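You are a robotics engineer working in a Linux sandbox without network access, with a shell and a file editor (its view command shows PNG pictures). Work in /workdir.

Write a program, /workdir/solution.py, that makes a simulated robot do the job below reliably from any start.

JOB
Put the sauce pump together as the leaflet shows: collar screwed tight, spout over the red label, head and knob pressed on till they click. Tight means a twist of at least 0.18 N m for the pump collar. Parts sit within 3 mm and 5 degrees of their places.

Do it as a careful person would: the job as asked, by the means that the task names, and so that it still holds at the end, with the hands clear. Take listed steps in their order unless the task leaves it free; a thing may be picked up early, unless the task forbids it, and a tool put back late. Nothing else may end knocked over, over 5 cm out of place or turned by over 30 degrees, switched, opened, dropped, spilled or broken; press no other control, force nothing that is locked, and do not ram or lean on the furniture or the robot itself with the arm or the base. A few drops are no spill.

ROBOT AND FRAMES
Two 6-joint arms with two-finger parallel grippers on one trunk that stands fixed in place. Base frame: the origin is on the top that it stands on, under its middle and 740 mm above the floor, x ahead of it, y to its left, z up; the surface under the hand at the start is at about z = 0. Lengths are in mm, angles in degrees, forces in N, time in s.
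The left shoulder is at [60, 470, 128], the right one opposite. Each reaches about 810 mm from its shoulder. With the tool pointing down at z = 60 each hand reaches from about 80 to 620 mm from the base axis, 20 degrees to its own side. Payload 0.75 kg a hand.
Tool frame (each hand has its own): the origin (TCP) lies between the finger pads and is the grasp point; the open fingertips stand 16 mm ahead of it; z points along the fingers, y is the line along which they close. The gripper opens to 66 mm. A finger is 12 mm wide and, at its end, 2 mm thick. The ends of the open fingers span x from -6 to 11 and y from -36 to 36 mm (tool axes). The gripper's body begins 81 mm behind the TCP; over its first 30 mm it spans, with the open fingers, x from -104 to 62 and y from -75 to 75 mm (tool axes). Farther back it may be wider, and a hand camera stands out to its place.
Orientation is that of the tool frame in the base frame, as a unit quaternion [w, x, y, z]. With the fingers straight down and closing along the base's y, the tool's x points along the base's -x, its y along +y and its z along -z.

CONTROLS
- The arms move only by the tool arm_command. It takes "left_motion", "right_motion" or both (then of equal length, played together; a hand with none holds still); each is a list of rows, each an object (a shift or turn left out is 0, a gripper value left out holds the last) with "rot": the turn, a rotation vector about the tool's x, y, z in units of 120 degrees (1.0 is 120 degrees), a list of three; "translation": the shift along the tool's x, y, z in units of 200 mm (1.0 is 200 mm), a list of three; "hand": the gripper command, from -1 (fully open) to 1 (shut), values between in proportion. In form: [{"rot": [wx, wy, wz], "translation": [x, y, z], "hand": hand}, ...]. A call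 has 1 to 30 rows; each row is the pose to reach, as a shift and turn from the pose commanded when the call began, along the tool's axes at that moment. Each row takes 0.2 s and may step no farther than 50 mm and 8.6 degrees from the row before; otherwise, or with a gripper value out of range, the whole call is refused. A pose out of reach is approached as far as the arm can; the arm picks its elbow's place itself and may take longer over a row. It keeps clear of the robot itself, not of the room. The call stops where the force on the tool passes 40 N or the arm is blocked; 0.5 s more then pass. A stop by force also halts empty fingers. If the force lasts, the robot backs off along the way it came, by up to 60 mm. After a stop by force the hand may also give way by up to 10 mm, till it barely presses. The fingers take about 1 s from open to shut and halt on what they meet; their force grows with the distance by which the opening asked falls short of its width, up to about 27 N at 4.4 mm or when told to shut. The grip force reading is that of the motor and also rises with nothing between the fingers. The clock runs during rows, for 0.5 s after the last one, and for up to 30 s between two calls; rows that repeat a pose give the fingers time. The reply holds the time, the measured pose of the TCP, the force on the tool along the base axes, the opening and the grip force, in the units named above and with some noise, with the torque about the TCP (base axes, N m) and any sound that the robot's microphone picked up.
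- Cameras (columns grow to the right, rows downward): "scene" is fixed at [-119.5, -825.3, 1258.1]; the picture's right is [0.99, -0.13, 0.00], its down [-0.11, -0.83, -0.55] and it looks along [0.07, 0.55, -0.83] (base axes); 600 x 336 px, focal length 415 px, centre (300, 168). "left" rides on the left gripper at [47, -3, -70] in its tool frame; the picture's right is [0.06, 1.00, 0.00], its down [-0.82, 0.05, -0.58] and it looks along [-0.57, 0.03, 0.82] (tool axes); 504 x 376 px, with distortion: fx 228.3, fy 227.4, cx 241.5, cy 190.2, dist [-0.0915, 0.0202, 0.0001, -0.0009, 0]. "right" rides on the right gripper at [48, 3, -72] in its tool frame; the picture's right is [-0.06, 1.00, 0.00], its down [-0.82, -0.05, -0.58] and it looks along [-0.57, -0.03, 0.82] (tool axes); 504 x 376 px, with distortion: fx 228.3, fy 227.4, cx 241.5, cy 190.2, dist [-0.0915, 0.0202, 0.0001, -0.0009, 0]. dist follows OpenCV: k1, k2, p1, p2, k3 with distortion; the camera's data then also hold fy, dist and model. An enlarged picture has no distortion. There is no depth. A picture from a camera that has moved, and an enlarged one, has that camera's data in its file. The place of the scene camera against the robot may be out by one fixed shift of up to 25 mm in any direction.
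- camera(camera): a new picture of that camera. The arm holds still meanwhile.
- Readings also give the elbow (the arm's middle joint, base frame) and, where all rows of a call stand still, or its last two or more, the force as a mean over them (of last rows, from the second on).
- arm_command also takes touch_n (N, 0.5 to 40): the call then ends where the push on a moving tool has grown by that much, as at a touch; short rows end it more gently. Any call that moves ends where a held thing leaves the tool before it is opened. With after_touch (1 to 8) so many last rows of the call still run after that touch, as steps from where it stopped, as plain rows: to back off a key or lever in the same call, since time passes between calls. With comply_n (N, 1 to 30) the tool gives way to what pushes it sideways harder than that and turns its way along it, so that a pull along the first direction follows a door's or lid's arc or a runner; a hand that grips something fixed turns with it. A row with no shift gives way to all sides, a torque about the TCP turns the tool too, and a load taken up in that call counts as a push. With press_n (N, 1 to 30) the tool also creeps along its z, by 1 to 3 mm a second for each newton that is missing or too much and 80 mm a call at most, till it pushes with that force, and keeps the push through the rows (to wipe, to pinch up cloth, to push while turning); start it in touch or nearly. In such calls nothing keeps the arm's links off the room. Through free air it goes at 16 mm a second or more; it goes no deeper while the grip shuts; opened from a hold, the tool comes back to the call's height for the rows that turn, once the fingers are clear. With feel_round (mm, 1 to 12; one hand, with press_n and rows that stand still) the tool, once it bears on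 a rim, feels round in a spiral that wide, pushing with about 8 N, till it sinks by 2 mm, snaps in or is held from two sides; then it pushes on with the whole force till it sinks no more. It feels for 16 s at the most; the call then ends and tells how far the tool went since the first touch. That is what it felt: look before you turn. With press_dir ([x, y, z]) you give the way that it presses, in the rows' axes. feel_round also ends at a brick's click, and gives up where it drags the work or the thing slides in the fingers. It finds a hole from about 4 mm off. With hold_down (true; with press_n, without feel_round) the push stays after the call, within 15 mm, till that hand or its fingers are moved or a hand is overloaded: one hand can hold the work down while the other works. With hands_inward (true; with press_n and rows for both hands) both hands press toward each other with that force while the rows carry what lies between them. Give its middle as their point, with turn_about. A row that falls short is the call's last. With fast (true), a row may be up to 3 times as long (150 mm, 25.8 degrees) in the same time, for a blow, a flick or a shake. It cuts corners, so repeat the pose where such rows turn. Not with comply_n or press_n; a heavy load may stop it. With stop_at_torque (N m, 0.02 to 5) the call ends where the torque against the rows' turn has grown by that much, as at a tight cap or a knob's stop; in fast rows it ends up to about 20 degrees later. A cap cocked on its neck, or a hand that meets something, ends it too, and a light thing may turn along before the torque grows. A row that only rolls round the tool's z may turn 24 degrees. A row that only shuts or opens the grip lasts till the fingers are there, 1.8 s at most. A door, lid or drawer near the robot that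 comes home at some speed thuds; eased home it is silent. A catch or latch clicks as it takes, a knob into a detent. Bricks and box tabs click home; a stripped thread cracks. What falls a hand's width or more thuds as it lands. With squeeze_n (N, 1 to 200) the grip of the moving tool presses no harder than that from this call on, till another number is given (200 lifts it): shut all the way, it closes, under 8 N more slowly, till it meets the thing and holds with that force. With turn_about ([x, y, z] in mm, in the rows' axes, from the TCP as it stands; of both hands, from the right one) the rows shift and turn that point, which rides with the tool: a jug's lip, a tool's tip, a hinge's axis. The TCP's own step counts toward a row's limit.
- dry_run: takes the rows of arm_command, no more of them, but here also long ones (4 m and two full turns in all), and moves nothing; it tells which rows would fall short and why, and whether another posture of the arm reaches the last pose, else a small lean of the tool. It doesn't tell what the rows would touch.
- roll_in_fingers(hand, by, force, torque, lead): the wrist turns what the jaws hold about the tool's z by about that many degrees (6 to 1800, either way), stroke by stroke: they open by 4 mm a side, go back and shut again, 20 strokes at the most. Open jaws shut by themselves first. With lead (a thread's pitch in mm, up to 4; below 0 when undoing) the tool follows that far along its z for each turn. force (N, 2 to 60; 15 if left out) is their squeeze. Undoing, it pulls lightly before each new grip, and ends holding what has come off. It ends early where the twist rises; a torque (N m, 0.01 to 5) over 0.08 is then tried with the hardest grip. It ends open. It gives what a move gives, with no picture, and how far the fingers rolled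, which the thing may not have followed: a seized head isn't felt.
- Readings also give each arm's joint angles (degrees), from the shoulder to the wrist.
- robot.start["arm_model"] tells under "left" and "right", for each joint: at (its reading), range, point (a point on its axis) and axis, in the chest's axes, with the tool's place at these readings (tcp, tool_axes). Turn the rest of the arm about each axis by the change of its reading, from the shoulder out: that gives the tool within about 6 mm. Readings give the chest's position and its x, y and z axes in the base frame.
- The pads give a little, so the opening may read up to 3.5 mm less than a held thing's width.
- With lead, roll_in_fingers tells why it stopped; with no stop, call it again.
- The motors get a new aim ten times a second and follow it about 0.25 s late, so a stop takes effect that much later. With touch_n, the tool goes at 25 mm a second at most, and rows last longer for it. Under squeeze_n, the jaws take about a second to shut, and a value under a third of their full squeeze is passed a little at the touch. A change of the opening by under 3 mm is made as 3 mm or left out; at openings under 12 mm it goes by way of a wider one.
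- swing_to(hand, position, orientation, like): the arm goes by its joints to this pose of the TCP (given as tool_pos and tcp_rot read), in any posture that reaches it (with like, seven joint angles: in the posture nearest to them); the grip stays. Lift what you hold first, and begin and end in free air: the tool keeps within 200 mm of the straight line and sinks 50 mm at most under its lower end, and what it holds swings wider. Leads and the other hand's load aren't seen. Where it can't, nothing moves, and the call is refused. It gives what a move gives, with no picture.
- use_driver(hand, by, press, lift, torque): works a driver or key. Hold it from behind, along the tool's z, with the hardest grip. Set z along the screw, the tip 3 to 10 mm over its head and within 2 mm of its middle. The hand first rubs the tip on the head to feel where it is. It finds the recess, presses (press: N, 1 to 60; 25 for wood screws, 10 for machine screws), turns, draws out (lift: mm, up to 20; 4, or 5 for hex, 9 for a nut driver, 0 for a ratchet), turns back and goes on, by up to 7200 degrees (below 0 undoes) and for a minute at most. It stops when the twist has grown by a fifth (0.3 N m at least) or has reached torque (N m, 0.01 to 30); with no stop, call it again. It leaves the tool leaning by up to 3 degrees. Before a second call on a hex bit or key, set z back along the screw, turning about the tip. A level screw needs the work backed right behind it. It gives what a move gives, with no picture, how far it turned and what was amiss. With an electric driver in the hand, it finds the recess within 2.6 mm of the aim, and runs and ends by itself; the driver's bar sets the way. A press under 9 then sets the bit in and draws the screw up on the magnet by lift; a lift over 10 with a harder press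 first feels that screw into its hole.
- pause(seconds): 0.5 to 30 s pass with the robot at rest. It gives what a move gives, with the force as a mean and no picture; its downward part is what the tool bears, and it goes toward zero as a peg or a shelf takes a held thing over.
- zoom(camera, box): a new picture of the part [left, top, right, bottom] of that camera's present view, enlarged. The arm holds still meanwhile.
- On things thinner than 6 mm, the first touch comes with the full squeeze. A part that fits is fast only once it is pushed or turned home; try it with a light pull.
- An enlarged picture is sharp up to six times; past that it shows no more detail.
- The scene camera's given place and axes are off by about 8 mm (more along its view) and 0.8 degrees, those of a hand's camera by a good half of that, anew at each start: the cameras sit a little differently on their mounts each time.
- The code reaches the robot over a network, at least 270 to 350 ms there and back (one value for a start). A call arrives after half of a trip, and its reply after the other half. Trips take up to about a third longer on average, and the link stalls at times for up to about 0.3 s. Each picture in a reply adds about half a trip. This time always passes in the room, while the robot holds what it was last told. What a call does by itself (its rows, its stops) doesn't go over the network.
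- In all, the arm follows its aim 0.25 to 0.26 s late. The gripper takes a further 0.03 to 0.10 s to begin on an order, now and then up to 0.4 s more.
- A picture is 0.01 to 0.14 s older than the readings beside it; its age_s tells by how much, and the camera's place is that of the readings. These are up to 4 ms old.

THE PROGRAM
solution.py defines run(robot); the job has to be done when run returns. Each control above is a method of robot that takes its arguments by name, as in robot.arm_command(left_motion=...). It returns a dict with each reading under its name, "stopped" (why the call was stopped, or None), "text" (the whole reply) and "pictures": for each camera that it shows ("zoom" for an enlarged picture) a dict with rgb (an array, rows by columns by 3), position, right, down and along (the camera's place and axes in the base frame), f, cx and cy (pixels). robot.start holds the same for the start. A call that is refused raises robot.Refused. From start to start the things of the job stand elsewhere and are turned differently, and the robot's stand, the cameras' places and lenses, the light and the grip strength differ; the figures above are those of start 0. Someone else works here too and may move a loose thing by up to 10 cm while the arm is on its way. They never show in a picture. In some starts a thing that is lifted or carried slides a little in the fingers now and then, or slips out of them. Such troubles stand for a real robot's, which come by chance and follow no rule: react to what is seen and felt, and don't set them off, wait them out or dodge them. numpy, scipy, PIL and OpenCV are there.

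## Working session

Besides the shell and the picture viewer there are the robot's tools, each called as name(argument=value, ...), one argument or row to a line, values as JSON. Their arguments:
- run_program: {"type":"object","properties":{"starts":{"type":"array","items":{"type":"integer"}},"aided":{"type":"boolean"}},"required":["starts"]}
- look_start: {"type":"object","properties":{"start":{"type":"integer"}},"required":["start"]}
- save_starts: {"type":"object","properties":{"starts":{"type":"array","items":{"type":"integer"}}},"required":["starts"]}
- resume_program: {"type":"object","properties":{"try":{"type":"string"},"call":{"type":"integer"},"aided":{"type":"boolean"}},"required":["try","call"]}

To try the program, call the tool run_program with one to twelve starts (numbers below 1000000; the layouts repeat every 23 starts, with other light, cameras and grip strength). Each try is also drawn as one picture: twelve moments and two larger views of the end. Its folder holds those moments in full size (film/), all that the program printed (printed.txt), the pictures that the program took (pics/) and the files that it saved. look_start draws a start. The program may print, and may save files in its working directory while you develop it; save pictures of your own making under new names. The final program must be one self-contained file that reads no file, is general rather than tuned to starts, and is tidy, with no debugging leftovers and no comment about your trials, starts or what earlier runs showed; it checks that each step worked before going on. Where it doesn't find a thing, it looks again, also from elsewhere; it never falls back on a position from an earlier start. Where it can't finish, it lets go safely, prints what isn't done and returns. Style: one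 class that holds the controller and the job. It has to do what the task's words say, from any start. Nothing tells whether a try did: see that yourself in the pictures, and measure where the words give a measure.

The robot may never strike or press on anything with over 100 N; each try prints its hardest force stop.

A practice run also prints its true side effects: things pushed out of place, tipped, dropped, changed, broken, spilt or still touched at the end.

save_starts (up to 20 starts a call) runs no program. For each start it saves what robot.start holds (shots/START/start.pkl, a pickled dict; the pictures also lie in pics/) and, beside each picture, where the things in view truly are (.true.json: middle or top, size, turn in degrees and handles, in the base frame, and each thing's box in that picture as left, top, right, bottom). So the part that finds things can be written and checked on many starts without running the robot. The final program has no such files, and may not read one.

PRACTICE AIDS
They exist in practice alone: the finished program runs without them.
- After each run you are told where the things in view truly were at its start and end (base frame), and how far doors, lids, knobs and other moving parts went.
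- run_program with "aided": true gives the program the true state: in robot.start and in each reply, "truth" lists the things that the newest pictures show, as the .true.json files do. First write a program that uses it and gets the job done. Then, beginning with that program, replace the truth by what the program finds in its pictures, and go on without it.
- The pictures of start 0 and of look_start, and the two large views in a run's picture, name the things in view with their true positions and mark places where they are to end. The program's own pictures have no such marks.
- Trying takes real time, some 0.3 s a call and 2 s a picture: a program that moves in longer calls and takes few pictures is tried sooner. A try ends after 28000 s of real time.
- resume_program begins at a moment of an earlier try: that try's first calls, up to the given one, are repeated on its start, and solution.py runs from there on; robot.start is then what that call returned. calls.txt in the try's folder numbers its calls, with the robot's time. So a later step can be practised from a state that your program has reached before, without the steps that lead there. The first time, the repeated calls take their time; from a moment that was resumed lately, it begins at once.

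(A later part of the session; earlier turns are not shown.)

```bash
cd /workdir; cat src/n_looking.py
```

```text
    # ------------------------------------------------------------ looking

    def eye(self, camera, q, errors=None):
        """Where a camera truly is, that of a hand when its joints read q."""
        if camera == 'scene':
            return nudged(camera_pose(self.lenses[camera]), self.scene_error if errors is None else errors)
        arm = self.arms[camera]
        return true_pose(arm, q, arm.errors if errors is None else errors) @ arm.mount

    def view_of(self, camera, picture):
        q = self.arms[camera].q if camera in HANDS else None
        view = make_view(picture, self.eye(camera, q))
        view.camera, view.q = camera, q
        if camera in HANDS:
            view.tool = self.tool(camera)
            view.screens = [(fingers(self.arms[camera].gap), view.tool)]
        return view

    def look(self, camera, points=None, margin=15):
        """A view from a camera: the whole, or enlarged round these points if it can show them."""
        if points is None:
            return self.view_of(camera, self.robot.camera(camera=camera)['pictures'][camera])
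        lens = self.lenses[camera]
        local = apply(inv(self.eye(camera, camera in HANDS and self.arms[camera].q)), points)
        flat = local[:, :2] / np.maximum(local[:, 2:], 10)
        square = np.minimum((flat ** 2).sum(1, keepdims=True), 2)
        flat = flat * np.polyval([*lens.get('dist', [0, 0])[1::-1], 1], square)
        size = np.array(lens['rgb'].shape[1::-1])
        half = lens['f'] * (np.ptp(flat, axis=0) / 2 + margin / max(local[:, 2].min(), 10))
        half = size * np.clip((half / size).max(), 1 / 12, 1 / 2)
        middle = lens['f'] * (flat.min(0) + flat.max(0)) / 2 + [lens['cx'], lens['cy']]
        middle = np.clip(middle, half, size - half)
        box = np.r_[middle - half, middle + half].tolist()
        return self.view_of(camera, self.robot.zoom(camera=camera, box=box)['pictures']['zoom'])

    def vantage(self, hand, point, distance, facing, lean, roll=0):
        """The tool's pose that has the point this far from its camera, clear of the fingers."""
        ahead = self.arms[hand].mount[:3, 3] + distance * apply(turn(-20 * Y), Z)
        return tool_pose(point, facing, lean, roll) @ shift(-ahead)

    def screens(self, *but):
        return [([piece for piece in PARTS[name].shape if piece is not MAT], T)
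                for name, T in self.poses().items() if name not in but]

    def examine(self, camera, name, T, spread, wide=None, ignoring=()):
        """Fits a part, thought to be near T, to an enlarged picture; farther off only if that is clearly better."""
        thing = PARTS[name]
        view = self.look(camera, apply(T, thing.hull), 10 + 2 * norm(spread[0]))
        view.screens = view.screens + self.screens(name, *ignoring) + [(ROBOT[:2], np.eye(4))]
        fits = []
        for phase, (steps, handicap) in itertools.product(
                thing.phases, ((spread, 0), (3 * spread if wide is None else wide, 0.06))):
            fit = fit_pose(view, thing.shape, T @ turn(Z * phase), steps)
            inner = body_points(view, thing, fit.pose)
            fit.view, fit.pose, fit.score = view, fit.pose @ turn(-Z * phase), fit.seen - handicap
            fit.belief = fit.score * colour_match(view, thing, inner) if fit.count > 30 and len(inner) > 8 else 0
            fits.append(fit)
        fit = max(fits, key=lambda fit: fit.score)
        self.note(name, fit, T)
        return fit

    def examine_loose(self, camera, name, T, doubt):
        """Examines a part that rests about so far from T: level, or else propped on something."""
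        middle = shift(apply(T, PARTS[name].middle))
        tilts, lean = (0.4, 0.4, doubt * (name != 'ball')), min(30, 600 / PARTS[name].radius)
        return self.examine(camera, name, T, spread_in(middle, [doubt, doubt, 0.8], tilts, T),
                            spread_in(middle, [2 * doubt, 2 * doubt, 3], np.multiply(tilts, [lean, lean, 2]), T))

    def shown(self, hand, tool, name, axes=2):
        """How well, along its worst of so many base axes, a hand's camera would place a part from there."""
        arm, lens = self.arms[hand], self.lenses[hand]
        screens = [(fingers(arm.gap), tool), (ROBOT[:2], np.eye(4))] + self.screens(name, arm.held)
        if arm.held:
            screens.append((PARTS[arm.held].shape, tool @ arm.hold))
        view = SimpleNamespace(pose=tool @ arm.mount, f=lens['f'], centre=np.array([lens['cx'], lens['cy']]),
                               size=np.array(lens['rgb'].shape[1::-1]), screens=screens)
        edges = edges_seen(view, PARTS[name].shape, self.places[name])
        slopes = np.einsum('ni,nij->nj', edges.normals, edges.motion)[:, :axes]
        return abs(np.linalg.eigvalsh(slopes.T * np.maximum(edges.weights, 0) @ slopes)[0]) ** 0.25

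    def stand_off(self, point, distance, worth, leans=(-20, 0, 20, 40)):
        """Takes the hand that is best for it to look at a point; worth rates a hand and its pose."""
        options = []
        for hand, lean, facing in itertools.product(HANDS, leans, range(0, 360, 30)):
            T = self.vantage(hand, point, distance, facing, lean)
            ease = self.ease(hand, [T])
            if ease > 0.3 and self.free(hand, T, self.obstacles(), OPENING, 25) == 1:
                way = np.abs(readings_for(self.arms[hand], T) - self.arms[hand].q) @ [1, 1, 1, 0.3, 0.3, 0.3]
                options.append((worth(hand, T) * ease ** 0.2 / (1 + way / 600) * self.whim(), hand, T))
        if not options:
            return self.stand_off(point, distance + 60, worth) if distance < 400 else None
        _, hand, T = max(options, key=lambda option: option[0])
        self.go(hand, T)
        self.set_gap(hand, OPENING)
        return hand

    def look_closely(self, name, axes=2, leans=(-20, 0, 20, 40)):
        """Takes a hand to where its camera shows a part well."""
        thing = PARTS[name]
        point = apply(self.places[name], thing.middle)
        point[2] = max(point[2], PARTS['cylinder'].entry) if name in self.mounted and name != 'lid' else point[2]
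        hand = self.stand_off(point, 135 + thing.radius, lambda hand, T: self.shown(hand, T, name, axes), leans)
        if not hand:
            raise Trouble(f'no hand can look at the {name}')
        return hand

    # ------------------------------------------------------------ finding the parts

    def floor(self, points):
        """The height of the table, board or lid under these points."""
        heights = np.zeros(len(points))
        for name in {'board', 'mat', 'lid'} & {*BASES, *self.mounted} & {*self.places}:
            top = PARTS[name].shape[0]
            under = within(top, apply(inv(self.places[name]), points) * [1, 1, 0] + Z * (top.low + 1))
            heights[under] = np.maximum(heights[under], self.places[name][2, 3] + top.profile[:, 1].max())
        return heights

    def known_bodies(self, view, but):
        """Clouds of points for the robot and all that is known to stand on the table and boards."""
        clouds = [apply(T, piece.points) for shape, T in [(ROBOT, np.eye(4)), *self.screens(but)]
                  for piece in shape]
        star = np.vstack([np.eye(3), -np.eye(3)])
        for hand, arm in self.arms.items():
            links = arm_balls(arm, arm.q)
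            for balls in (links[:-2], links[-2:], moved_balls(self.tool(hand), hand_balls(arm.gap)))[:2 + (hand != view.camera)]:
                clouds.append((balls[:, None, :3] + balls[:, None, 3:] * star).reshape(-1, 3))
        return clouds

    def sift(self, view, name, middle, half):
        """The best guess, with its score, for each way that a part may rest in a square of the table."""
        thing = PARTS[name]
        grain = norm(middle - view.pose[:3, 3]) / view.f
        explain(view, self.known_bodies(view, name), grain)
        guesses = []
        for k, rest in enumerate(thing.rests):
            period = 360 if k else thing.period
            step = max(2.5 * grain, thing.radius / (9 if period else 20))
            steps = np.arange(-half, half + step, step)
            spots = middle + np.array(np.meshgrid(steps, steps, 0)).reshape(3, -1).T
            spots[:, 2] = self.floor(spots) * (name not in BASES)
            centres = spots + apply(rest, thing.middle)
            free = on_table(spots) & in_frame(view, project(view, centres))
            free &= (view.calm[cells_of(view, centres)] < 0.5 * thing.radius + 4) | (spots[:, 2] > BOARD)
            free[free] = distances(centres[free], self.obstacles(name), 6) > 5
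            if free.any():
                yaws = np.linspace(0, period, int(np.radians(period) * thing.radius / 2 / step) + 1, endpoint=False)
                guesses.append(max((scan(view, thing, shift(middle) @ turn(Z * yaw) @ rest, spots[free] - middle,
                                         step, period / len(yaws) / 2) for yaw in yaws), key=lambda guess: guess[0]))
        return guesses

    def confirm(self, name, T):
        """Whether a hand's camera shows the part near T. If so, its place is noted."""
        if distances(apply(T, PARTS[name].inside), self.obstacles(), 5).min() < -3:
            return False
        self.places[name] = T
        try:
            fit = self.examine_loose(self.look_closely(name, leans=(0, 20, 40)), name, T, 4)
        except Trouble:
            return False
        finally:
            del self.places[name]
        if fit.belief > FOUND:
            self.places[name] = fit.pose
        return name in self.places

    def pick_out(self, camera, name, guesses):
        """Fits of the best guesses at a part that are worth a closer look, best first."""
        fits = []
        for score, T in sorted(guesses, key=lambda guess: -guess[0])[:6]:
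            if score > 0.08 and not any(fit.belief > CERTAIN for fit in fits):
                fits.append(self.examine_loose(camera, name, T, 3))
        return sorted((fit for fit in fits if fit.belief > 0.28), key=lambda fit: -fit.belief)[:3]

    def tile_view(self, camera, middle):
        corners = np.array(list(itertools.product((-TILE / 2, TILE / 2), (-TILE / 2, TILE / 2), (0, 100))))
        return self.look(camera, middle + corners, 30)

    def find_from_afar(self, names, tiles):
        """Looks for parts with the scene camera, and with a hand's where that leaves a doubt."""
        for hand in HANDS:
            self.rest(hand)
        views = [self.tile_view('scene', middle) for middle in tiles]
        doubtful = {}
        for name in names:
            guesses = [guess for view, middle in zip(views, tiles) for guess in self.sift(view, name, middle, TILE / 2)]
            doubtful[name] = self.pick_out('scene', name, guesses)
            if doubtful[name] and doubtful[name][0].belief > CERTAIN:
                self.places[name] = doubtful.pop(name)[0].pose
        for name, fits in doubtful.items():
            any(self.confirm(name, fit.pose) for fit in fits)

    def find_from_above(self, names, middle, facing):
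        """Looks for parts in a square of the table with a hand's camera, facing about that way."""
        hand = self.stand_off(middle, 340, lambda hand, T: 2 + T[:3, 2] @ -Z + T[:3, 0] @ apply(turn(Z * facing), -X))
        if hand:
            view = self.tile_view(hand, middle)
            found = {name: self.pick_out(hand, name, self.sift(view, name, middle, TILE / 2)) for name in names}
            for name, fits in found.items():
                any(self.confirm(name, fit.pose) for fit in fits if fit.belief > SURE)

    def find(self, names, near=np.array([150.0, 50, 0]), rounds=2):
        """Looks all over the table for these parts, first near a point."""
        def missing():
            return [name for name in SEARCH_ORDER if name in names and name not in self.places]

        tiles = sorted(TILES, key=lambda middle: norm(middle - near))
        self.find_from_afar(missing(), tiles)
        for facing in (180, 0)[:rounds]:
            for middle in (near * [1, 1, 0], *tiles):
                if missing() and on_table(middle):
                    self.find_from_above(missing(), middle, facing)

    def find_pump(self):
        """Looks for the crock, and all that is on it, round where it stood."""
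        for hand in HANDS:
            self.rest(hand)
        name = 'lid' if self.mounted else 'crock'
        T = self.places[name]
        fit = max((self.examine('scene', name, shift(step) @ T, spread_of([20, 20, 0.5], [0.3, 0.3, 8]), ignoring=self.mounted)
                   for step in itertools.product((0, -65, 65), (0, -65, 65), [0])), key=lambda fit: fit.score)
        if fit.score > FOUND and norm(gap_between(T, fit.pose)) > 5:
            self.move_pump(gap_between(T, fit.pose) * [1, 1, 0, 0, 0, 1], T[:3, 3])

    def find_label(self, views):
        """Turns the crock's axes so that its red label is on the side of -y."""
        spots = np.array([(x, -56.5, z) for x in range(-30, 31, 6) for z in range(30, 95, 6)], float)
        for attempt in range(3):
            sides = [self.places['crock'] @ turn(Z * yaw) for yaw in (0, 180)]
            reds = [max([0] + [np.mean(in_frame(view, project(view, apply(T, spots)))
                                       * (colours_of(view)[cells_of(view, apply(T, spots))] == RED))
                               for view in views if unit(apply(inv(T), view.pose[:3, 3]) - spots[0])[1] < -0.15])
                    for T in sides]
            print('label', np.round(reds, 2), file=LOG)
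            if max(reds) > 0.15 + 2 * min(reds):
                self.places['crock'] = sides[np.argmax(reds)]
                return
            T = sides[attempt % 2]
            hand = self.stand_off(apply(T, spots.mean(0)), 250, lambda hand, P: 1 + P[:3, 2] @ T[:3, 1])
            views = views + [self.look(hand or 'scene')]
        raise Trouble('the red label is not to be seen')

    # ------------------------------------------------------------ calibration

    def find_bases(self):
        """Finds the two boards and the crock in the scene camera's pictures."""
        view = self.look('scene')
        self.sightings = []
        for name in BASES:
            guesses = [guess for middle in TILES for guess in self.sift(view, name, middle, TILE / 2)
                       if all(norm((guess[1] - T)[:2, 3]) > 120 for T in self.places.values())]
            fits = [self.examine('scene', name, T, spread_of(9, [1, 1, 4]))
                    for _, T in sorted(guesses, key=lambda guess: -guess[0])[:3]]
            fit = max(fits, key=lambda fit: fit.belief)
            print(name, np.round([g[0] for g in sorted(guesses, key=lambda guess: -guess[0])[:4]], 2), np.round([f.belief for f in fits], 2), file=LOG)
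            self.sightings.append((fit.view, name, fit))
            foot = on_level(fit.view, project(fit.view, fit.pose[:3, 3]), 0)
            self.places[name] = shift(foot) @ turn(Z * heading(fit.pose[:3, 0]))

    def survey_postures(self, hand, count=8):
        """Postures, as unlike as may be, from which the hand's camera sees the boards or the crock."""
        arm, rng, options = self.arms[hand], np.random.default_rng(0), []
        obstacles = self.obstacles()
        for name in BASES * 150:
            point = self.places[name][:3, 3]
            facing, lean, roll = rng.uniform([-70, -20, -150], [70, 40, 150])
            T = self.vantage(hand, point, rng.uniform(300, 430), heading(point - arm.shoulder) + facing, lean, roll)
            q = joints_for(arm, T)
            if (joint_margin(q) > 8 and 190 < T[2, 3] < 350 and -5 < q[0] * arm.side * np.sign(-arm.shoulder[1]) < 150
                    and self.room(hand, q, obstacles, enough=60) > 55):
                options.append(q)
        chosen = options[:1]
        scaled = np.array(options) / np.std(options, axis=0)
        while len(chosen) < count:
            chosen.append(options[cdist(scaled, chosen / np.std(options, axis=0)).min(1).argmax()])
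        return sorted(chosen, key=lambda q: q[5])

    def adjust(self, sightings):
        """Finds the errors of the arms and the scene camera that best agree with these sightings."""
        sizes = np.r_[ARM_ERRORS, ARM_ERRORS, SCENE_ERRORS, [50, 50, 5] * len(BASES)]
        views = {id(view): view for view, _, _ in sightings}
        terms = []
        for view, name, fit in sightings:
            shake = spread_of(0.3, 0.07, fit.pose[:3, 3] - view.pose[:3, 3]) * (1 if view.camera in HANDS else 0.3)
            terms.append((id(view), name, inv(view.pose) @ fit.pose,
                          inv(np.linalg.cholesky(fit.cover + shake @ shake.T))))

        def unpack(p):
            *errors, moves = np.split(p * sizes, np.cumsum([len(ARM_ERRORS)] * 2 + [6]))
            return (dict(zip((*HANDS, 'scene'), errors)),
                    {name: nudged(self.places[name], np.array([x, y, 0, 0, 0, yaw]))
                     for name, (x, y, yaw) in zip(BASES, moves.reshape(-1, 3))})

        @functools.lru_cache(maxsize=500)
        def eye(key, errors):
            return self.eye(views[key].camera, views[key].q, np.array(errors))

        def misfits(p):
            errors, places = unpack(p)
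            return np.concatenate([p] + [
                weigh @ gap_between(eye(key, tuple(errors[views[key].camera])) @ local, places[name])
                for key, name, local, weigh in terms])

        p = np.zeros(len(sizes))
        for scale in (30, 2):
            r = least_squares(misfits, p, loss='cauchy', f_scale=scale, max_nfev=6); p = r.x
        print('adjust', np.round(norm(r.fun[len(p):].reshape(-1, 6), axis=1), 1), '\n', np.round(p, 1), file=LOG)
        errors, places = unpack(p)
        self.scene_error = errors['scene']
        for hand, arm in self.arms.items():
            arm.errors = errors[hand]
        self.places.update(places)

    def calibrate(self):
        """Learns where the cameras truly sit and how far the arms are from their readings."""
        for hand, arm in self.arms.items():
            view = self.look(hand)
            view.pose, view.screens = arm.mount, []
            arm.mount = inv(fit_pose(view, fingers(arm.gap), np.eye(4), spread_of(5, 0.5)).pose) @ arm.mount
            self.travel(hand, HOME)
        self.find_bases()
        views = []
        for hand in HANDS:
            for q in self.survey_postures(hand):
                self.travel(hand, q)
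                views.append(self.look(hand))
            self.travel(hand, HOME)
        for shifts, turns in ((14, 3.5), (3, 0.7)):
            sightings = list(self.sightings)
            for view in views:
                view.pose = self.eye(view.camera, view.q)
                sightings += self.sight_bases(view, shifts, turns)
            self.adjust(sightings)
        return views + [self.look('scene', apply(self.places['crock'], PARTS['crock'].hull))]

    def sight_bases(self, view, shifts, turns):
        """Fits the boards and the crock to a hand's view: first all as one, then each by itself."""
        eye, arm = view.pose[:3, 3], self.arms[view.camera]
        screens = [(fingers(arm.gap), view.pose @ inv(arm.mount)), (FIXTURES[:2], np.eye(4))]
        view.screens = screens
        T = shift(on_level(view, view.centre, 0))
        near = [name for name in BASES if norm(self.places[name][:3, 3] - eye) < 650]
        if not near:
            return []
        whole = [piece for name in near for piece in placed(PARTS[name].shape, inv(T) @ self.places[name])]
        spread = spread_of(shifts, turns, T[:3, 3] - eye)
        guess = search_pose(view, whole, search_pose(view, whole, T, spread), spread * 0.3)
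        moved = refine_pose([view], whole, T, spread * 5, guess, (4, 4, 3, 3)).pose @ inv(T)
        sightings = []
        for name in near:
            view.screens = screens + [(PARTS[n].shape, moved @ self.places[n]) for n in near if n != name]
            fit = refine_pose([view], PARTS[name].shape, moved @ self.places[name], spread_of(15, 5), reaches=(3, 2, 2))
            if fit.seen > 0.4 and fit.count > 40:
                sightings.append((view, name, fit))
        print(view.camera, [(n, round(float(f.seen), 2), f.count) for _, n, f in sightings], file=LOG)
        view.maps.clear()
        return sightings
```

```bash
cd /workdir; cat src/o_planning.py src/p_handling.py
```

```text
    # ------------------------------------------------------------ planning

    def seat(self, name):
        """The pose in which a part is to end."""
        thing = PARTS[name]
        top = apply(self.places[thing.mate], Z * PARTS[thing.mate].hull[:, 2].max())
        return shift([*top[:2], thing.seat]) @ turn(Z * heading(self.places['crock'][:3, 0]))

    def ease(self, hand, poses):
        """Up to 1: how well an arm reaches these tool poses, one after the other; 0 or less if it doesn't."""
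        postures = np.array([readings_for(self.arms[hand], T) for T in poses])
        if np.ptp(postures, axis=0).max() > 60:
            return 0
        return min(1, min(map(joint_margin, postures)) / 15) * (1 - np.abs(postures[0, [3, 5]]).sum() / 2500)

    def free(self, hand, T, obstacles, gap, enough, load=None):
        """From 0 to 1: the share of the room wanted that the arm has with its tool at T."""
        room = self.room(hand, readings_for(self.arms[hand], T), obstacles, gap, load, enough)
        return np.clip(room / enough + 1e-6, 0, 1)

    def ease_of_taking(self, hand, name, T, gap):
        if T[2, 2] > -0.3 or apply(T, hand_balls(gap)[:, :3])[:, 2].min() < 0.5:
            return 0
        hover = T @ shift(-HOVER * Z)
        ease = self.ease(hand, [T, hover, shift(HOVER * Z) @ T])
        if ease <= 0 or self.free(hand, T, self.obstacles(), gap, 0.5) < 1:
            return 0
        return (ease * self.free(hand, shift(9 * Z) @ T, self.obstacles(name), gap, 9)
                * self.free(hand, hover, self.obstacles(), OPENING, 10))

    def ease_at_pump(self, hand, T, gap, rise=0):
        ease = self.ease(hand, [T, shift(Z * (rise + 30)) @ T])
        if ease <= 0 or self.free(hand, T, self.obstacles(*STEPS[1:]), gap, 1.5) < 1:
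            return 0
        return ease * self.free(hand, T, self.obstacles('crock', *self.mounted), gap, 25) ** 0.5

    def depth_of_putting(self, hand, name, T, gap):
        """How far above its seat, where the tool is at T, a part must be let go to keep the fingers off the rest."""
        thing = PARTS[name]
        balls = moved_balls(T, hand_balls(gap))
        pump = [(PARTS[n].shape, self.places[n]) for n in self.mounted]
        for height in np.arange(thing.loose, thing.entry, 1.5) - thing.seat:
            if clearance(balls + [0, 0, height, 0], pump, 2) > 1:
                return height
        return thing.entry - thing.seat

    def ease_of_putting(self, hand, name, hold, spin, gap):
        """How well a part that lies so in the tool's axes can be put in, turned by spin from its seat."""
        thing = PARTS[name]
        T = self.seat(name) @ turn(Z * spin) @ inv(hold)
        lifted = max(thing.loose, thing.entry - 20) if name in SINKING else thing.loose
        awry = abs(wrap(spin)) / 180 * (thing.period == 360)
        ease = self.ease_at_pump(hand, shift(Z * (lifted - thing.seat)) @ T, gap, thing.entry - lifted)
        return ease * (1 - 0.2 * awry ** 0.3)

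    @staticmethod
    def spins(name):
        return range(0, 360, 180 if name == 'lid' else 15)

    def grips_on(self, name):
        """All ways of holding a part where it rests, the likeliest first; pose is the tool's in the part's axes."""
        thing, T = PARTS[name], self.places[name]
        grips = []
        for end in (T, T @ shift(2 * thing.middle) @ turn(180 * X))[:1 + (name == 'spring')]:
            for (rank, (height, width)), lean, shallow, spare, azimuth in itertools.product(
                    enumerate(thing.holds), LEANS, (0, 3.5), (20, 10), range(0, 360, 15)):
                pose = grip_pose(azimuth, lean, height, shallow)
                down = -(end[2, :3] @ pose[:3, 2])
                if down > 0.3:
                    promise = (1 - abs(lean) / 200) * down ** 0.15 * 0.9 ** rank * (1 - shallow / 15) * (spare / 20) ** 0.3
                    promise *= min(1, 0.3 + abs(lean + 29) / 40) if name in SINKING else 1
                    grips.append(SimpleNamespace(promise=promise * self.whim() ** 0.5, part=end, pose=pose, width=width, azimuth=azimuth,
                                                 gap=min(width + spare, OPENING), kind=(lean, height, shallow)))
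        return sorted(grips, key=lambda grip: -grip.promise)

    def choose_grip(self, name):
        """The hand and grip that can best take a part and put it in; none if there is no such grip."""
        @functools.lru_cache(maxsize=None)
        def putting(hand, kind, azimuth, gap):
            hold = inv(grip_pose(azimuth, *kind))
            return max(self.ease_of_putting(hand, name, hold, spin, gap) for spin in self.spins(name))

        best = None
        for grip, hand in itertools.product(self.grips_on(name), HANDS):
            least = best.worth if best else 0.02
            if 0.88 * grip.promise < least:
                break
            if name not in SINKING or grip.kind[1] > 30:
                taking = self.ease_of_taking(hand, name, grip.part @ grip.pose, grip.gap)
                if grip.promise * taking > least:
                    worth = grip.promise * taking * putting(hand, grip.kind, grip.azimuth * bool(PARTS[name].period), grip.width + 10)
                    if worth > least:
                        best = SimpleNamespace(**vars(grip), hand=hand, taking=taking, worth=worth)
        return best

    def outlook(self, hand, name, T):
        """A free pose of the tool near T from which its camera sees a part well, past the one that it holds."""
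        scale = max(1, PARTS[self.arms[hand].held].radius / 50) if self.arms[hand].held else 1
        options = [(0, T)]
        for step in itertools.product((0, 25, 50, 100, -25, -50), (0, -30, 30, -70, 70), (0, 50)):
            step = scale * apply(turn(Z * (heading(T[:3, 1]) - 90)), step)
            there = shift(step) @ T
            if self.ease(hand, [there, T]) > 0.1 and self.free(hand, there, self.obstacles(), None, 14, self.load(hand)) == 1:
                options.append((self.shown(hand, there, name) / (1 + norm(step) / 300 / scale) * self.whim(), there))
        return max(options, key=lambda option: option[0])[1]

    def plan_stroke(self, name, point, facings, gap, angle):
        """The hand, and its pose in a part's axes, that can turn the part farthest toward an angle, and how far."""
        best = (0,)
        for lean in LEANS[:7]:
            for hand, facing in itertools.product(HANDS, facings):
                grips = [turn(Z * np.sign(angle) * a) @ tool_pose(point, facing, lean) @ shift(-PAD) for a in range(0, 360, 15)]
                eases = [self.ease_at_pump(hand, self.places[name] @ grip, gap) for grip in grips] * 2 + [0]
                for first in range(1 if PARTS[name].period else 24):
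                    run = min(22, next(k for k, ease in enumerate(eases[first:]) if ease < 0.3))
                    reach = min(abs(angle), 15 * (run - 1))
                    worth = reach * (1 - abs(lean) / 90) * max(eases[first], 0) ** 0.1
                    best = max(best, (worth, hand, grips[first], reach * np.sign(angle)), key=lambda option: option[0])
            if best[0] > 0.6 * min(abs(angle), 300):
                break
        if best[0] <= 0:
            raise Trouble(f'no hand can turn the {name}')
        return best[1:]

    # ------------------------------------------------------------ handling

    def see(self, hand, name, doubt):
        """Sees anew where a loose part is, thought to be about so far from its known place."""
        fit = self.examine_loose(hand, name, self.places[name], doubt)
        if fit.belief < SURE:
            raise Trouble(f'the {name} is not where it was', name)
        self.places[name] = fit.pose

    def move_pump(self, step, about):
        for name in ('crock', *self.mounted):
            self.places[name] = nudged(self.places[name], step, about)

    def see_pump(self, hand, name):
        """Sees anew where a part of the pump is; the rest moves with it."""
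        T = self.places[name]
        top = shift(apply(T, Z * PARTS[name].hull[:, 2].max()))
        fit = self.examine(hand, name, T, spread_in(top, [2.5, 2.5, 0.7], [0.4, 0.4, 1.5], T))
        if fit.score < SURE:
            raise Trouble(f'the {name} is not where it was', 'crock')
        self.move_pump(gap_between(top, fit.pose @ inv(T) @ top) * [1, 1, 0, 0, 0, name in ('crock', 'lid')], top[:3, 3])

    def see_hold(self, hand):
        """Sees how the part lies in the fingers; tells how far its foot was from where it was thought."""
        arm, tool = self.arms[hand], self.tool(hand)
        if arm.gap < 4:
            raise Trouble(f'the {arm.held} has slipped out')
        T = tool @ arm.hold
        turns = np.array([1, 2, 1.5]) * (arm.held != 'ball')
        fit = self.examine(hand, arm.held, T, spread_in(tool @ shift(PAD), [1, 0.4, 0.7], turns, T),
                           spread_in(tool @ shift(PAD), [4, 1, 4], 3 * turns, T))
        before = arm.hold
        if fit.score > 0.25:
            arm.hold = inv(self.tool(hand)) @ fit.pose
        return norm((arm.hold - before)[:3, 3])

    def hover(self, name, grip):
        """Takes the open hand to over a part and looks at it. Tells whether the grip is still good."""
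        self.places[name] = grip.part
        self.go(grip.hand, grip.part @ grip.pose @ shift(-HOVER * Z))
        self.set_gap(grip.hand, OPENING)
        self.see(grip.hand, name, 4)
        return self.ease_of_taking(grip.hand, name, self.places[name] @ grip.pose, grip.gap) > 0.5 * grip.taking

    def take(self, name, grip):
        """Picks up a part over which the hand hovers."""
        hand, arm = grip.hand, self.arms[grip.hand]
        self.slide(hand, self.places[name] @ grip.pose @ shift(-25 * Z))
        self.see(hand, name, 1.5)
        self.set_gap(hand, grip.gap)
        T = self.places[name] @ grip.pose
        self.steer(hand, T @ shift(-25 * Z), 2)
        self.slide(hand, T, 5)
        self.steer(hand, T, 1.5 if grip.gap > grip.width + 10 else 2.5)
        print('at grip', gap_between(self.tool(hand), T), file=LOG)
        self.set_gap(hand, 0)
        print('gap', arm.gap, grip.width, self.reply[hand + '_gripper_force'], file=LOG)
        if not -4 < arm.gap - grip.width < 2:
            self.back_off(hand, grip.gap)
            raise Trouble(f'the fingers missed the {name}')
        arm.held, arm.hold = name, inv(self.tool(hand)) @ self.places.pop(name)
        arm.hold = shift(-Y * apply(arm.hold @ grip.pose, PAD)[1]) @ arm.hold
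        self.slide(hand, shift(HOVER * Z) @ self.tool(hand))
        self.see_hold(hand)

    def fetch(self, name):
        """Picks a part up with the hand that is to put it in, and tells that hand."""
        for _ in range(5):
            grip = self.choose_grip(name)
            if not grip:
                raise Trouble(f'no hand can take the {name} where it lies')
            print('grip', name, grip.hand, grip.kind, grip.gap, round(grip.worth, 2), file=LOG)
            if self.hover(name, grip):
                self.take(name, grip)
                return grip.hand
        raise Trouble(f'no grip on the {name} holds good')

    def offer(self, hand):
        """Brings the held part to just over its mate; tells the tool's pose with the part seated."""
        arm = self.arms[hand]
        name, thing = arm.held, PARTS[arm.held]
        rise = thing.entry - thing.seat
        spin = max(self.spins(name), key=lambda spin: self.ease_of_putting(hand, name, arm.hold, spin, arm.gap))

        def over(height):
            return shift(Z * height) @ self.seat(name) @ turn(Z * spin) @ inv(arm.hold)

        clear = max(rise, self.places[thing.mate][2, 3] + PARTS[thing.mate].hull[:, 2].max() - thing.seat) + 20
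        self.go(hand, self.outlook(hand, thing.mate, over(clear)))
        self.see_hold(hand)
        self.see_pump(hand, thing.mate)
        self.go(hand, over(clear))
        self.see_hold(hand)
        for _ in range(3):
            self.slide(hand, over(rise + 7))
            self.steer(hand, over(rise + 7))
            if self.see_hold(hand) < 1.2:
                break
        return over(0)

    def put(self, hand):
        """Puts the held part on its mate and lets go. One that sticks part way is left there, never pulled."""
        arm = self.arms[hand]
        name, thing = arm.held, PARTS[arm.held]
        T = self.offer(hand)
        rise, end = thing.entry - thing.seat, thing.loose - thing.seat
        lowest = self.depth_of_putting(hand, name, T, round(arm.gap) + 10) if name in SINKING else end
        bottom = lowest - 4 * (lowest == end and name not in INSIDE)

        def stands():
            return (self.tool(hand) @ arm.hold)[2, 3] - thing.seat

        height = rise + 3
        while height > bottom:
            height = max(bottom, height - (6 if rise - height < 24 or height < lowest + 20 else 15))
            there = shift(Z * height) @ T
            self.glide(hand, there, 3, touching=True)
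            for _ in range(3):
                if stands() > 3 + max(height, lowest):
                    self.settle(hand, there, touching=True)
            self.note2(hand, there, f'h{height:.0f}')
            if stands() > 7 + max(height, lowest):
                break
        self.see_hold(hand)
        if stands() > max(rise - 3, lowest + 3):
            self.slide(hand, shift(Z * (rise + 25)) @ T, 5, touching=True)
            raise Trouble(f'the {name} would not go in')
        self.places[name], arm.held = shift(Z * stands()) @ self.seat(name) @ turn(Z * self.spin_of(T @ arm.hold)), None
        self.mounted.append(name)
        self.slide(hand, self.tool(hand), touching=True)
        self.back_off(hand, arm.gap + (8 if name == 'ball' else 12))

    def spin_of(self, T):
        """How far an upright part at T is turned from the crock."""
        return wrap(heading(T[:3, 0]) - heading(self.places['crock'][:3, 0]))

    def press(self, name, beyond):
        """Presses a part down with the fingertips, till it clicks or they are aimed so far beyond it."""
        height, gap = PARTS[name].face
        top = apply(self.places[name], Z * height)
        options = [(self.ease_at_pump(hand, T, gap) * (1 - abs(lean) / 60) * self.whim(), hand, T)
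                   for lean in LEANS[:5] for hand in HANDS for facing in range(0, 360, 30)
                   for T in [tool_pose(top, facing, lean) @ shift([-3.7 - 5 * np.sign(lean), 0, -16])]]
        worth, hand, T = max(options, key=lambda option: option[0])
        if worth <= 0:
            raise Trouble(f'no hand reaches the {name}')
        self.go(hand, shift(35 * Z) @ T)
        self.set_gap(hand, OPENING)
        self.see_pump(hand, name)
        aim = T = shift(apply(self.places[name], Z * height) - top) @ T
        home = T[2, 3] + PARTS[name].seat - self.places[name][2, 3]
        self.set_gap(hand, gap)
        self.slide(hand, shift(6 * Z) @ T, 5)
        self.steer(hand, shift(6 * Z) @ T, 1.2)
        self.clicked.discard(name)
        while name not in self.clicked and home - 4 < self.tool(hand)[2, 3] < aim[2, 3] + beyond:
            aim = shift(-3 * Z) @ aim
            moved = self.glide(hand, aim, 3, touching=True)
            self.note2(hand, aim, f'press {aim[2, 3] - home:.0f}')
            if not moved:
                break
        self.places[name][2, 3] = PARTS[name].seat + max(0, self.tool(hand)[2, 3] - home)
        self.slide(hand, shift(30 * Z) @ T, 5, touching=True)

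    def screw(self):
        """Screws the collar down, stroke by stroke, till it is tight."""
        hand, grip, stroke = self.plan_stroke('collar', 16 * Z, [0], OPENING, -360)
        print('screw', hand, stroke, angle_between(-Z, grip[:3, 2]), file=LOG)
        self.go(hand, shift(35 * Z) @ self.places['collar'] @ grip)
        self.set_gap(hand, OPENING)
        self.see_pump(hand, 'collar')
        start = self.places['collar']
        self.slide(hand, start @ grip, 5)
        count = int(-stroke / 50) + 1
        for turned in np.arange(0, 1500, -stroke):
            self.steer(hand, start @ grip, 1.2)
            self.set_gap(hand, 0)
            for angle in np.linspace(0, stroke, count + 1)[1:]:
                T = start @ shift(Z * (angle * PITCH / 360 - 3)) @ turn(Z * angle) @ grip
                free = self.swivel(hand, start[:3, 3], T, stroke / count, touching=True, stop_at_torque=0.25)
                self.note2(hand, T, f'a{angle:.0f} {turned - angle:.0f}')
                if not free:
                    break
            twist = 0 if free else -self.reply[hand + '_wrist_torque'][2]
            angle = wrap(heading(self.tool(hand)[:3, 1]) - heading((start @ grip)[:3, 1]) - angle) + angle
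            start[2, 3] = max(start[2, 3] + angle * PITCH / 360, PARTS['collar'].seat)
            if twist > TIGHT:
                return self.back_off(hand, OPENING)
            self.set_gap(hand, OPENING)
            self.swivel(hand, start[:3, 3], start @ grip, -angle)
        self.back_off(hand, OPENING)
        raise Trouble('the collar does not come tight')

    def point_spout(self):
        """Turns the head by its spout till that points over the label."""
        for _ in range(6):
            hand = self.look_closely('head', leans=(-20, 0))
            self.see_pump(hand, 'lid')
            T = self.places['head']
            fit = self.examine(hand, 'head', T, spread_in(T, 0.7, [0.4, 0.4, 4], T))
            if fit.score < SURE:
                raise Trouble('the head is not where it was')
            start = self.places['head'] = shift([*fit.pose[:2, 3], T[2, 3]]) @ turn(Z * heading(fit.pose[:3, 0]))
            angle = -self.spin_of(start)
            print('spout off', angle, file=LOG)
            if abs(angle) < 2:
                return
            hand, grip, stroke = self.plan_stroke('head', SPOUT, [90, -90], 30, angle)
            self.go(hand, shift(40 * Z) @ start @ grip)
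            self.set_gap(hand, 30)
            self.slide(hand, start @ grip, 5)
            self.set_gap(hand, 0)
            self.places['head'] = start @ turn(Z * stroke)
            self.swivel(hand, start[:3, 3], self.places['head'] @ grip, stroke)
            self.steer(hand, self.places['head'] @ grip)
            self.back_off(hand, 30)
        raise Trouble('the spout would not stay over the label')
```

```bash
cd /workdir; cat src/q_job.py dev/dbg.py dev/build.py tmp/xa.py tmp/xb.py tmp/ed.py dev/s.py dev/l.sh
```

```text
    # ------------------------------------------------------------ the job

    def inspect(self, name):
        """Sees whether a part, which may have slid down since, is on its mate; tells how far above its seat."""
        thing = PARTS[name]
        hand = self.look_closely(name, 3, (0, 20, 40))
        self.see_pump(hand, 'lid' if name != 'lid' else 'crock')
        fall = max(0, self.places[name][2, 3] - thing.loose)
        fit = max((self.examine(hand, name, T, spread_in(T, [0.7, 0.7, 2.5], [0.5, 0.5, 2], T), spread_in(T, [3, 3, 6], 5, T))
                   for drop in np.linspace(fall, 0, int(fall / 7 + 1.5)) for T in [shift(-drop * Z) @ self.places[name]]),
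                  key=lambda fit: fit.score)
        off = fit.pose[:3, 3] - self.seat(name)[:3, 3]
        print('inspect', name, off.round(1), round(angle_between(Z, fit.pose[:3, 2]), 1), file=LOG)
        if fit.score < SURE:
            raise Trouble(f'the {name} is not to be seen on the {thing.mate}', name if self.failures else None)
        if norm(off[:2]) > 5 or angle_between(Z, fit.pose[:3, 2]) > 10:
            self.mounted.remove(name)
            self.places[name] = fit.pose
            raise Trouble(f'the {name} does not sit on the {thing.mate}')
        self.places[name] = shift(Z * off[2]) @ self.seat(name) @ turn(Z * self.spin_of(fit.pose))
        return off[2]

    def look_down_bore(self, name):
        """Makes sure that a part is in the cylinder: it shows there, or else nowhere else."""
        mouth = self.seat('cylinder')[:3, 3] + Z * PARTS['cylinder'].face[0]
        hand = self.stand_off(mouth, 130, lambda hand, T: 1, [-20])
        self.places[name] = self.seat(name)
        if hand:
            self.see_pump(hand, 'cylinder')
            if self.examine(hand, name, self.places[name], spread_of([0.5, 0.5, 2], 0), ignoring=['lid']).score > -0.25:
                return
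        del self.places[name]
        self.find([name], mouth, rounds=1)
        if name in self.places:
            self.mounted.remove(name)
            raise Trouble(f'the {name} has fallen beside the cylinder')
        self.places[name] = self.seat(name)

    def finish(self, name):
        """Brings a part that is on its mate home, and makes sure of it."""
        if name in INSIDE:
            return self.look_down_bore(name)
        high = self.inspect(name)
        if name == 'collar':
            self.screw()
            high = self.inspect(name)
        elif high > 1.5 or name in CLICKING and name not in self.clicked:
            self.press(name, 45 if name in CLICKING else 12)
            high = self.inspect(name)
        if high > 3:
            raise Trouble(f'the {name} is not home')
        if name in CLICKING and name not in self.clicked and self.failures < 2:
            raise Trouble(f'the {name} has not clicked')
        self.places[name][2, 3] = PARTS[name].seat
        if name in CLICKING:
            self.point_spout()

    def fit_in(self, name):
        """Does what is left to do for one part."""
        if name not in self.mounted:
            holders = [hand for hand, arm in self.arms.items() if arm.held == name]
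            if not holders and name not in self.places:
                self.find([name], self.last_seen.get(name, self.places['crock'][:3, 3]))
                if name not in self.places:
                    raise Trouble(f'the {name} is nowhere to be seen')
            self.put(holders[0] if holders else self.fetch(name))
        self.finish(name)

    def recover(self, trouble):
        """Brings the hands clear and what is known up to date after a step has gone wrong."""
        for hand, arm in self.arms.items():
            self.set_gap(hand, 0 if arm.held else min(arm.gap + 10, OPENING))
            if arm.held and arm.gap < 4:
                self.last_seen[arm.held], arm.held = self.tool(hand)[:3, 3], None
                self.set_gap(hand, OPENING)
            if self.room(hand, arm.q, self.obstacles(), load=self.load(hand)) < 10:
                self.glide(hand, shift(30 * Z) @ self.tool(hand) if arm.held else self.tool(hand) @ shift(-30 * Z))
        if trouble.lost == 'crock':
            self.find_pump()
        elif trouble.lost:
            self.last_seen[trouble.lost] = self.places.pop(trouble.lost)[:3, 3]
            self.mounted = [name for name in self.mounted if name != trouble.lost]

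    def run(self):
        if not self.places:
            self.find_label(self.calibrate())
            self.find(STEPS, rounds=1)
            self.stage('found')
        for name in STEPS[STEPS.index(self.step) if self.step else 0:]:
            self.step = name
            for self.failures in range(6):
                try:
                    self.fit_in(name)
                    self.step = STEPS[(STEPS.index(name) + 1) % 9]
                    self.stage(name)
                    break
                except Trouble as trouble:
                    print('TROUBLE', trouble, file=LOG)
                    self.stage('trouble')
                    self.recover(trouble)
            else:
                print('Not done:', ', '.join(STEPS[STEPS.index(name):]))
                break
        for hand in HANDS:
            self.rest(hand)
import pickle,time
np.set_printoptions(precision=2,suppress=True,linewidth=170)
TRUE={'crock':'sauce crock','lid':'crock lid','cylinder':'pump cylinder','ball':'valve ball','spring':'pump spring','piston':'pump piston','ring':'portion ring','collar':'pump collar','head':'spout head','knob':'pump knob','board':'blue peg board'}
def P(*a): print(*a,file=LOG)
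class Spy:
    def __init__(s,robot): s.r=robot; s.start=robot.start; s.Refused=robot.Refused; s.truth={}; s.note(robot.start); s.last=None; s.n=0
    def note(s,r):
        if 'truth' in r:
            t=r['truth']; t=t if isinstance(t,list) else t['things']
            s.truth.update({a['name']:a for a in t})
    def __getattr__(s,k):
        def f(**kw):
            s.n+=1; r=getattr(s.r,k)(**kw); s.note(r); s.last=r; return r
        return f
    def pose(s,n):
        t=s.truth.get(TRUE.get(n))
        return t and shift([*t['centre'][:2],t['foot_top_z'][0]])@turn(Z*t['yaw'])
def slim(view): return dict(rgb=view.rgb,f=view.f,cx=view.centre[0]+.5,cy=view.centre[1]+.5,pose=view.pose,camera=view.camera,tool=getattr(view,'tool',None))
import os,glob
def dump_state(J,tag):
    d={k:v for k,v in J.__dict__.items() if k not in('robot','sightings','note','note2','stage','tiles')}
    pickle.dump((d,J.robot.truth,J.robot.n),open(f'state_{tag}.pkl','wb')); P('STATE',tag,'call',J.robot.n)
def load_state(robot,path):
    J=PumpJob.__new__(PumpJob); d,truth,n=pickle.load(open(path,'rb')); J.__dict__.update(d); J.robot=robot; robot.truth={**truth,**robot.truth}; robot.n=n; return J
def drawfit(view,shape,T,col=(0,255,0),im=None):
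    im=view.rgb[...,::-1].copy() if im is None else im
    e=edges_seen(view,shape,T,pitch=7)
    for p,a in zip(e.pixels,e.along): cv2.line(im,tuple(((p-a)*16).astype(int)),tuple(((p+a)*16).astype(int)),col,1,cv2.LINE_AA,4)
    return im
def watch(J):
    os.makedirs('fits',exist_ok=True); k=[0]
    def note(name,fit,T):
        k[0]+=1; v=fit.view; im=drawfit(v,PARTS[name].shape,fit.pose); tag=f'{J.robot.n:04d}_{k[0]:03d}_{name}'
        cv2.putText(im,f'{tag} {fit.score:.2f}',(4,18),0,0.6,(0,255,255),2); cv2.imwrite(f'fits/{tag}.jpg',im)
        t=J.robot.truth.get(TRUE.get(name)); m=apply(fit.pose,PARTS[name].middle)
        P('  fit',J.robot.n,name,v.camera,'%.2f/%.2f'%(fit.score,fit.belief),fit.count,'moved',np.r_[m-apply(T,PARTS[name].middle),gap_between(T,fit.pose)[3:]].round(1),'tilt %.1f'%angle_between(Z,fit.pose[:3,2]),*(('vs truth',(m-t['centre']).round(1),t['tilt']) if t else ()))
        if getattr(J,'keep',0): pickle.dump((dict(slim(v),gap=J.arms[v.camera].gap if v.camera in HANDS else 0),name,T,fit.pose,J.poses(),t),open(f'fits/{tag}.pkl','wb'))
    J.note=note; J.note2=lambda hand,T,tag: st(J,hand,T,tag)
def tr(J,*names):
    for n in names:
        t=J.robot.truth.get(TRUE[n]); P('  TRUE',n,t and (t['centre'],t['foot_top_z'],t['yaw'],t['tilt']))
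def st(J,hand,T=None,tag=''):
    r=J.reply; P('  st',tag,J.robot.n,'lag',gap_between(T,J.tool(hand)).round(1) if T is not None else '', 'F',r.get(hand+'_mean force') or r[hand+'_ft_force'],'M',r[hand+'_wrist_torque'],'gap',r[hand+'_finger_gap'],r['stopped'] or '',[l for l in r['text'].splitlines() if 'sound' in l.lower() or 'heard' in l.lower()])


def harness(robot,state=None,keep=0,fn=None):
    import traceback
    robot=Spy(robot); J=load_state(robot,state) if state else PumpJob(robot); watch(J); J.keep=keep
    if state: J.step=getattr(J,'step',None); J.take_in(dict(robot.start,text='')) if 'left_tool_pos' in robot.start else 0
    def stage(tag):
        P('cpu %.0f mem %d'%(time.process_time(),__import__('resource').getrusage(0).ru_maxrss>>10)); dump_state(J,f'{robot.n}_{tag}')
        if tag in TRUE: tr(J,tag,'crock')
        if tag=='found' and robot.truth:
            off=J.places['crock'][:3,3]-robot.pose('crock')[:3,3]; P('off',off,'yaw',wrap(heading(J.places['crock'][:3,0])-robot.truth[TRUE['crock']]['yaw']))
            for n in ('board',*STEPS):
                t=robot.truth.get(TRUE[n])
                if t: P('  ERR',n,t['centre'],t['tilt'],(apply(J.places[n],PARTS[n].middle)-t['centre']-off).round(1) if n in J.places else None, round(angle_between(Z,J.places[n][:3,2])) if n in J.places else '')
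    J.stage=stage
    try: (fn or PumpJob.run)(J); P('END')
    except Exception: P('CRASH',traceback.format_exc()[-1500:]); dump_state(J,'crash')
import glob,sys
def source(): return ''.join(open(f).read() for f in sorted(glob.glob('/workdir/src/*.py')))
if __name__=='__main__':
    s=source()
    for f in sys.argv[1:]: s+='\n'+open(f).read()
    open('/workdir/solution.py','w').write(s); compile(s,'solution.py','exec'); print(len(s.splitlines()),'lines')
def run(robot): harness(robot,keep=1)
def run(robot):
    def fn(J):
        J.clicked=set(); J.step='ring'; J.failures=0; J.rng=np.random.default_rng(0); P(J.robot.truth['pump collar']); J.run()
    harness(robot,state='/workdir/runs/023_start6/state_367_collar.pkl',keep=1,fn=fn)
import sys
def rep(f,a,b,n=1):
    p='/workdir/src/'+f+'.py'; s=open(p).read()
    assert s.count(a)>=1 and (n==0 or s.count(a)==n),(f,a[:70],s.count(a))
    open(p,'w').write(s.replace(a,b))
def cut(f,a,b,new):
    """replace from the start of a up to (not including) b"""
    p='/workdir/src/'+f+'.py'; s=open(p).read()
    i=s.index(a); j=len(s) if b is None else s.index(b,i+1)
    open(p,'w').write(s[:i]+new+s[j:])
import sys,glob,re
# s.py runprefix : one-line-per-event summary
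for d in sorted(glob.glob('/workdir/runs/'+sys.argv[1]+'*')):
    L=open(d+'/log.txt').read().splitlines(); out=[]; last=''
    for i,l in enumerate(L):
        if l.startswith('grip'): w=l.split(); out.append(' '.join(w[1:]).replace(', ',',').replace('left','L').replace('right','R'))
        elif l.startswith('TROUBLE'): out.append(f'\n   !! {l[8:]} @'+next((x.split()[-1] for x in L[i:] if x.startswith('STATE')),'?'))
        elif l.startswith('screw'): out.append(l.replace('screw','scr')[:22])
        elif l.startswith('spout'): out.append('sp%.1f'%float(l.split()[-1]))
        elif l.startswith('stopped') and 'torque' not in l: out.append('\n   '+l[:110])
        elif l.startswith('  ERR'):
            m=re.search(r'\] \d+ (\[.*\]|None)',l)
            if m.group(1)=='None' or max(abs(float(x)) for x in m.group(1).strip('[]').split())>6: out.append('ERR '+l.split()[1]+' '+m.group(1))
        elif l.startswith('CRASH'): out.append('\n   CRASH '+' | '.join(x.strip() for x in L[-8:-1] if 'File' in x or 'Error' in x or 'Trouble' in x)[-300:])
        elif l.startswith('cpu'): last=l
        elif l.startswith('END'): out.append('END')
    print(d.split('/')[-1],last,'; '.join(out))
#!/bin/bash
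# l.sh rundir [from-pattern]  : compact log
f=/workdir/runs/$1/log.txt
awk -v p="${2:-STATE .*found}" '$0~p{on=1} on' $f | cut -c1-${W:-170}
```

```bash
cd /workdir; python3 dev/s.py 025; ls runs | tail; tail -25 runs/025_start0/log.txt | cut -c1-200
```

```text
025_start0 cpu 120 mem 644 ERR spring None; lid R (0,21,0) 64 0.94; cylinder L (60,127,0) 59 0.56; ball L (30,10,0) 35 0.79; spring R (0,54,0) 44 0.47; 
025_start12 cpu 130 mem 662 ERR lid [-6.7  1.9 -0.3]; ERR ball None; ERR spring None; ERR collar [-6.9 -1.  -0.1]; lid R (0,21,0) 64 0.94; 
   !! the crock is not where it was @281; 
   !! no hand reaches the lid @298; 
   !! no hand reaches the lid @305; 
   !! no hand reaches the lid @312; 
   !! no hand reaches the lid @319; 
   !! no hand reaches the lid @327; END
025_start13 cpu 146 mem 644 ERR lid [-11.1  -2.9  -6.1]; ERR spring None; ERR knob [-14.   -5.5  -8. ]; lid R (0,21,0) 64 0.95; 
   !! the crock is not where it was @213; cylinder L (-60,127,0) 59 0.57; ball L (0,10,0) 35 0.97; spring R (45,54,0) 44 0.68; piston R (15,64,0) 34 0.85; 
025_start5 cpu 138 mem 663 lid R (0,21,0) 64 0.96; 
   !! the crock is not where it was @213; cylinder R (15,127,0) 59 0.88; ball L (-30,10,0) 35 0.74; spring L (15,54,0) 44 0.88; piston L (-90,44,3.5) 34 0.3; collar R (-15,15,0) 66.0 0.83; scr right -315 0.0; ring L (-30,10.5,0) 48 0.64; 
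   !! the ring is not home @547; 
   !! the ring is not home @577; 
   !! the ring is not home @606; 
   !! the ring is not home @632; 
   !! the ring is not home @661; 
   !! the ring is not home @690; END
022_start12
022_start13
022_start5
022_start6
023_start6
024_start6
025_start0
025_start12
025_start13
025_start5
    self.steer(hand, T @ shift(-25 * Z), 2)
    ~~~~~~~~~~^^^^^^^^^^^^^^^^^^^^^^^^^^^^^
  File "solution.py", line 1012, in steer
    self.settle(hand, T)
    ~~~~~~~~~~~^^^^^^^^^
  File "solution.py", line 925, in settle
    return self.play(hand, [self.aim_for(hand, q, band * s) for s in (*swings, 0)], **options)
           ~~~~~~~~~^^^^^^^^^^^^^^^^^^^^^^^^^^^^^^^^^^^^^^^^^^^^^^^^^^^^^^^^^^^^^^^^^^^^^^^^^^
  File "solution.py", line 885, in play
    if self.command(hand, rows, **options)['stopped']:
       ~~~~~~~~~~~~^^^^^^^^^^^^^^^^^^^^^^^
  File "solution.py", line 867, in command
    return self.take_in(self.robot.arm_command(**{hand + '_motion': rows}, **options))
                        ~~~~~~~~~~~~~~~~~~~~~~^^^^^^^^^^^^^^^^^^^^^^^^^^^^^^^^^^^^^^^
  File "solution.py", line 1841, in f
    s.n+=1; r=getattr(s.r,k)(**kw); s.note(r); s.last=r; return r
              ~~~~~~~~~~~~~~^^^^^^
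           ~~~~~~~~~~~~^^
Refused: row 1 steps farther than a row can; nothing moved

STATE crash call 365
```

```bash
cd /workdir; tail -25 runs/025_start13/log.txt | cut -c1-200; tail -5 runs/025_start13/calls.txt | cut -c1-600;  tail -4 runs/025_start0/calls.txt | cut -c1-600
```

```text
    self.travel(hand, readings_for(self.arms[hand], T))
    ~~~~~~~~~~~^^^^^^^^^^^^^^^^^^^^^^^^^^^^^^^^^^^^^^^^
  File "solution.py", line 992, in travel
    if not self.follow(hand, best):
           ~~~~~~~~~~~^^^^^^^^^^^^
  File "solution.py", line 900, in follow
    return self.play(hand, aims + aims[-1:] * 2 + [self.aim_for(hand, path[-1], 0)], **options)
           ~~~~~~~~~^^^^^^^^^^^^^^^^^^^^^^^^^^^^^^^^^^^^^^^^^^^^^^^^^^^^^^^^^^^^^^^^^^^^^^^^^^^
  File "solution.py", line 885, in play
    if self.command(hand, rows, **options)['stopped']:
       ~~~~~~~~~~~~^^^^^^^^^^^^^^^^^^^^^^^
  File "solution.py", line 867, in command
    return self.take_in(self.robot.arm_command(**{hand + '_motion': rows}, **options))
                        ~~~~~~~~~~~~~~~~~~~~~~^^^^^^^^^^^^^^^^^^^^^^^^^^^^^^^^^^^^^^^
  File "solution.py", line 1841, in f
    s.n+=1; r=getattr(s.r,k)(**kw); s.note(r); s.last=r; return r
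              ~~~~~~~~~~~~~~^^^^^^
           ~~~~~~~~~~~~^^
Refused: row 11 steps farther than a row can; nothing moved

STATE crash call 397
392 805.7 s arm_command
393 808.1 s arm_command
394 809.5 s arm_command
395 812.1 s arm_command
396 812.4 s zoom
361 810.7 s zoom
362 814.1 s arm_command
363 814.4 s zoom
364 816.8 s arm_command
```

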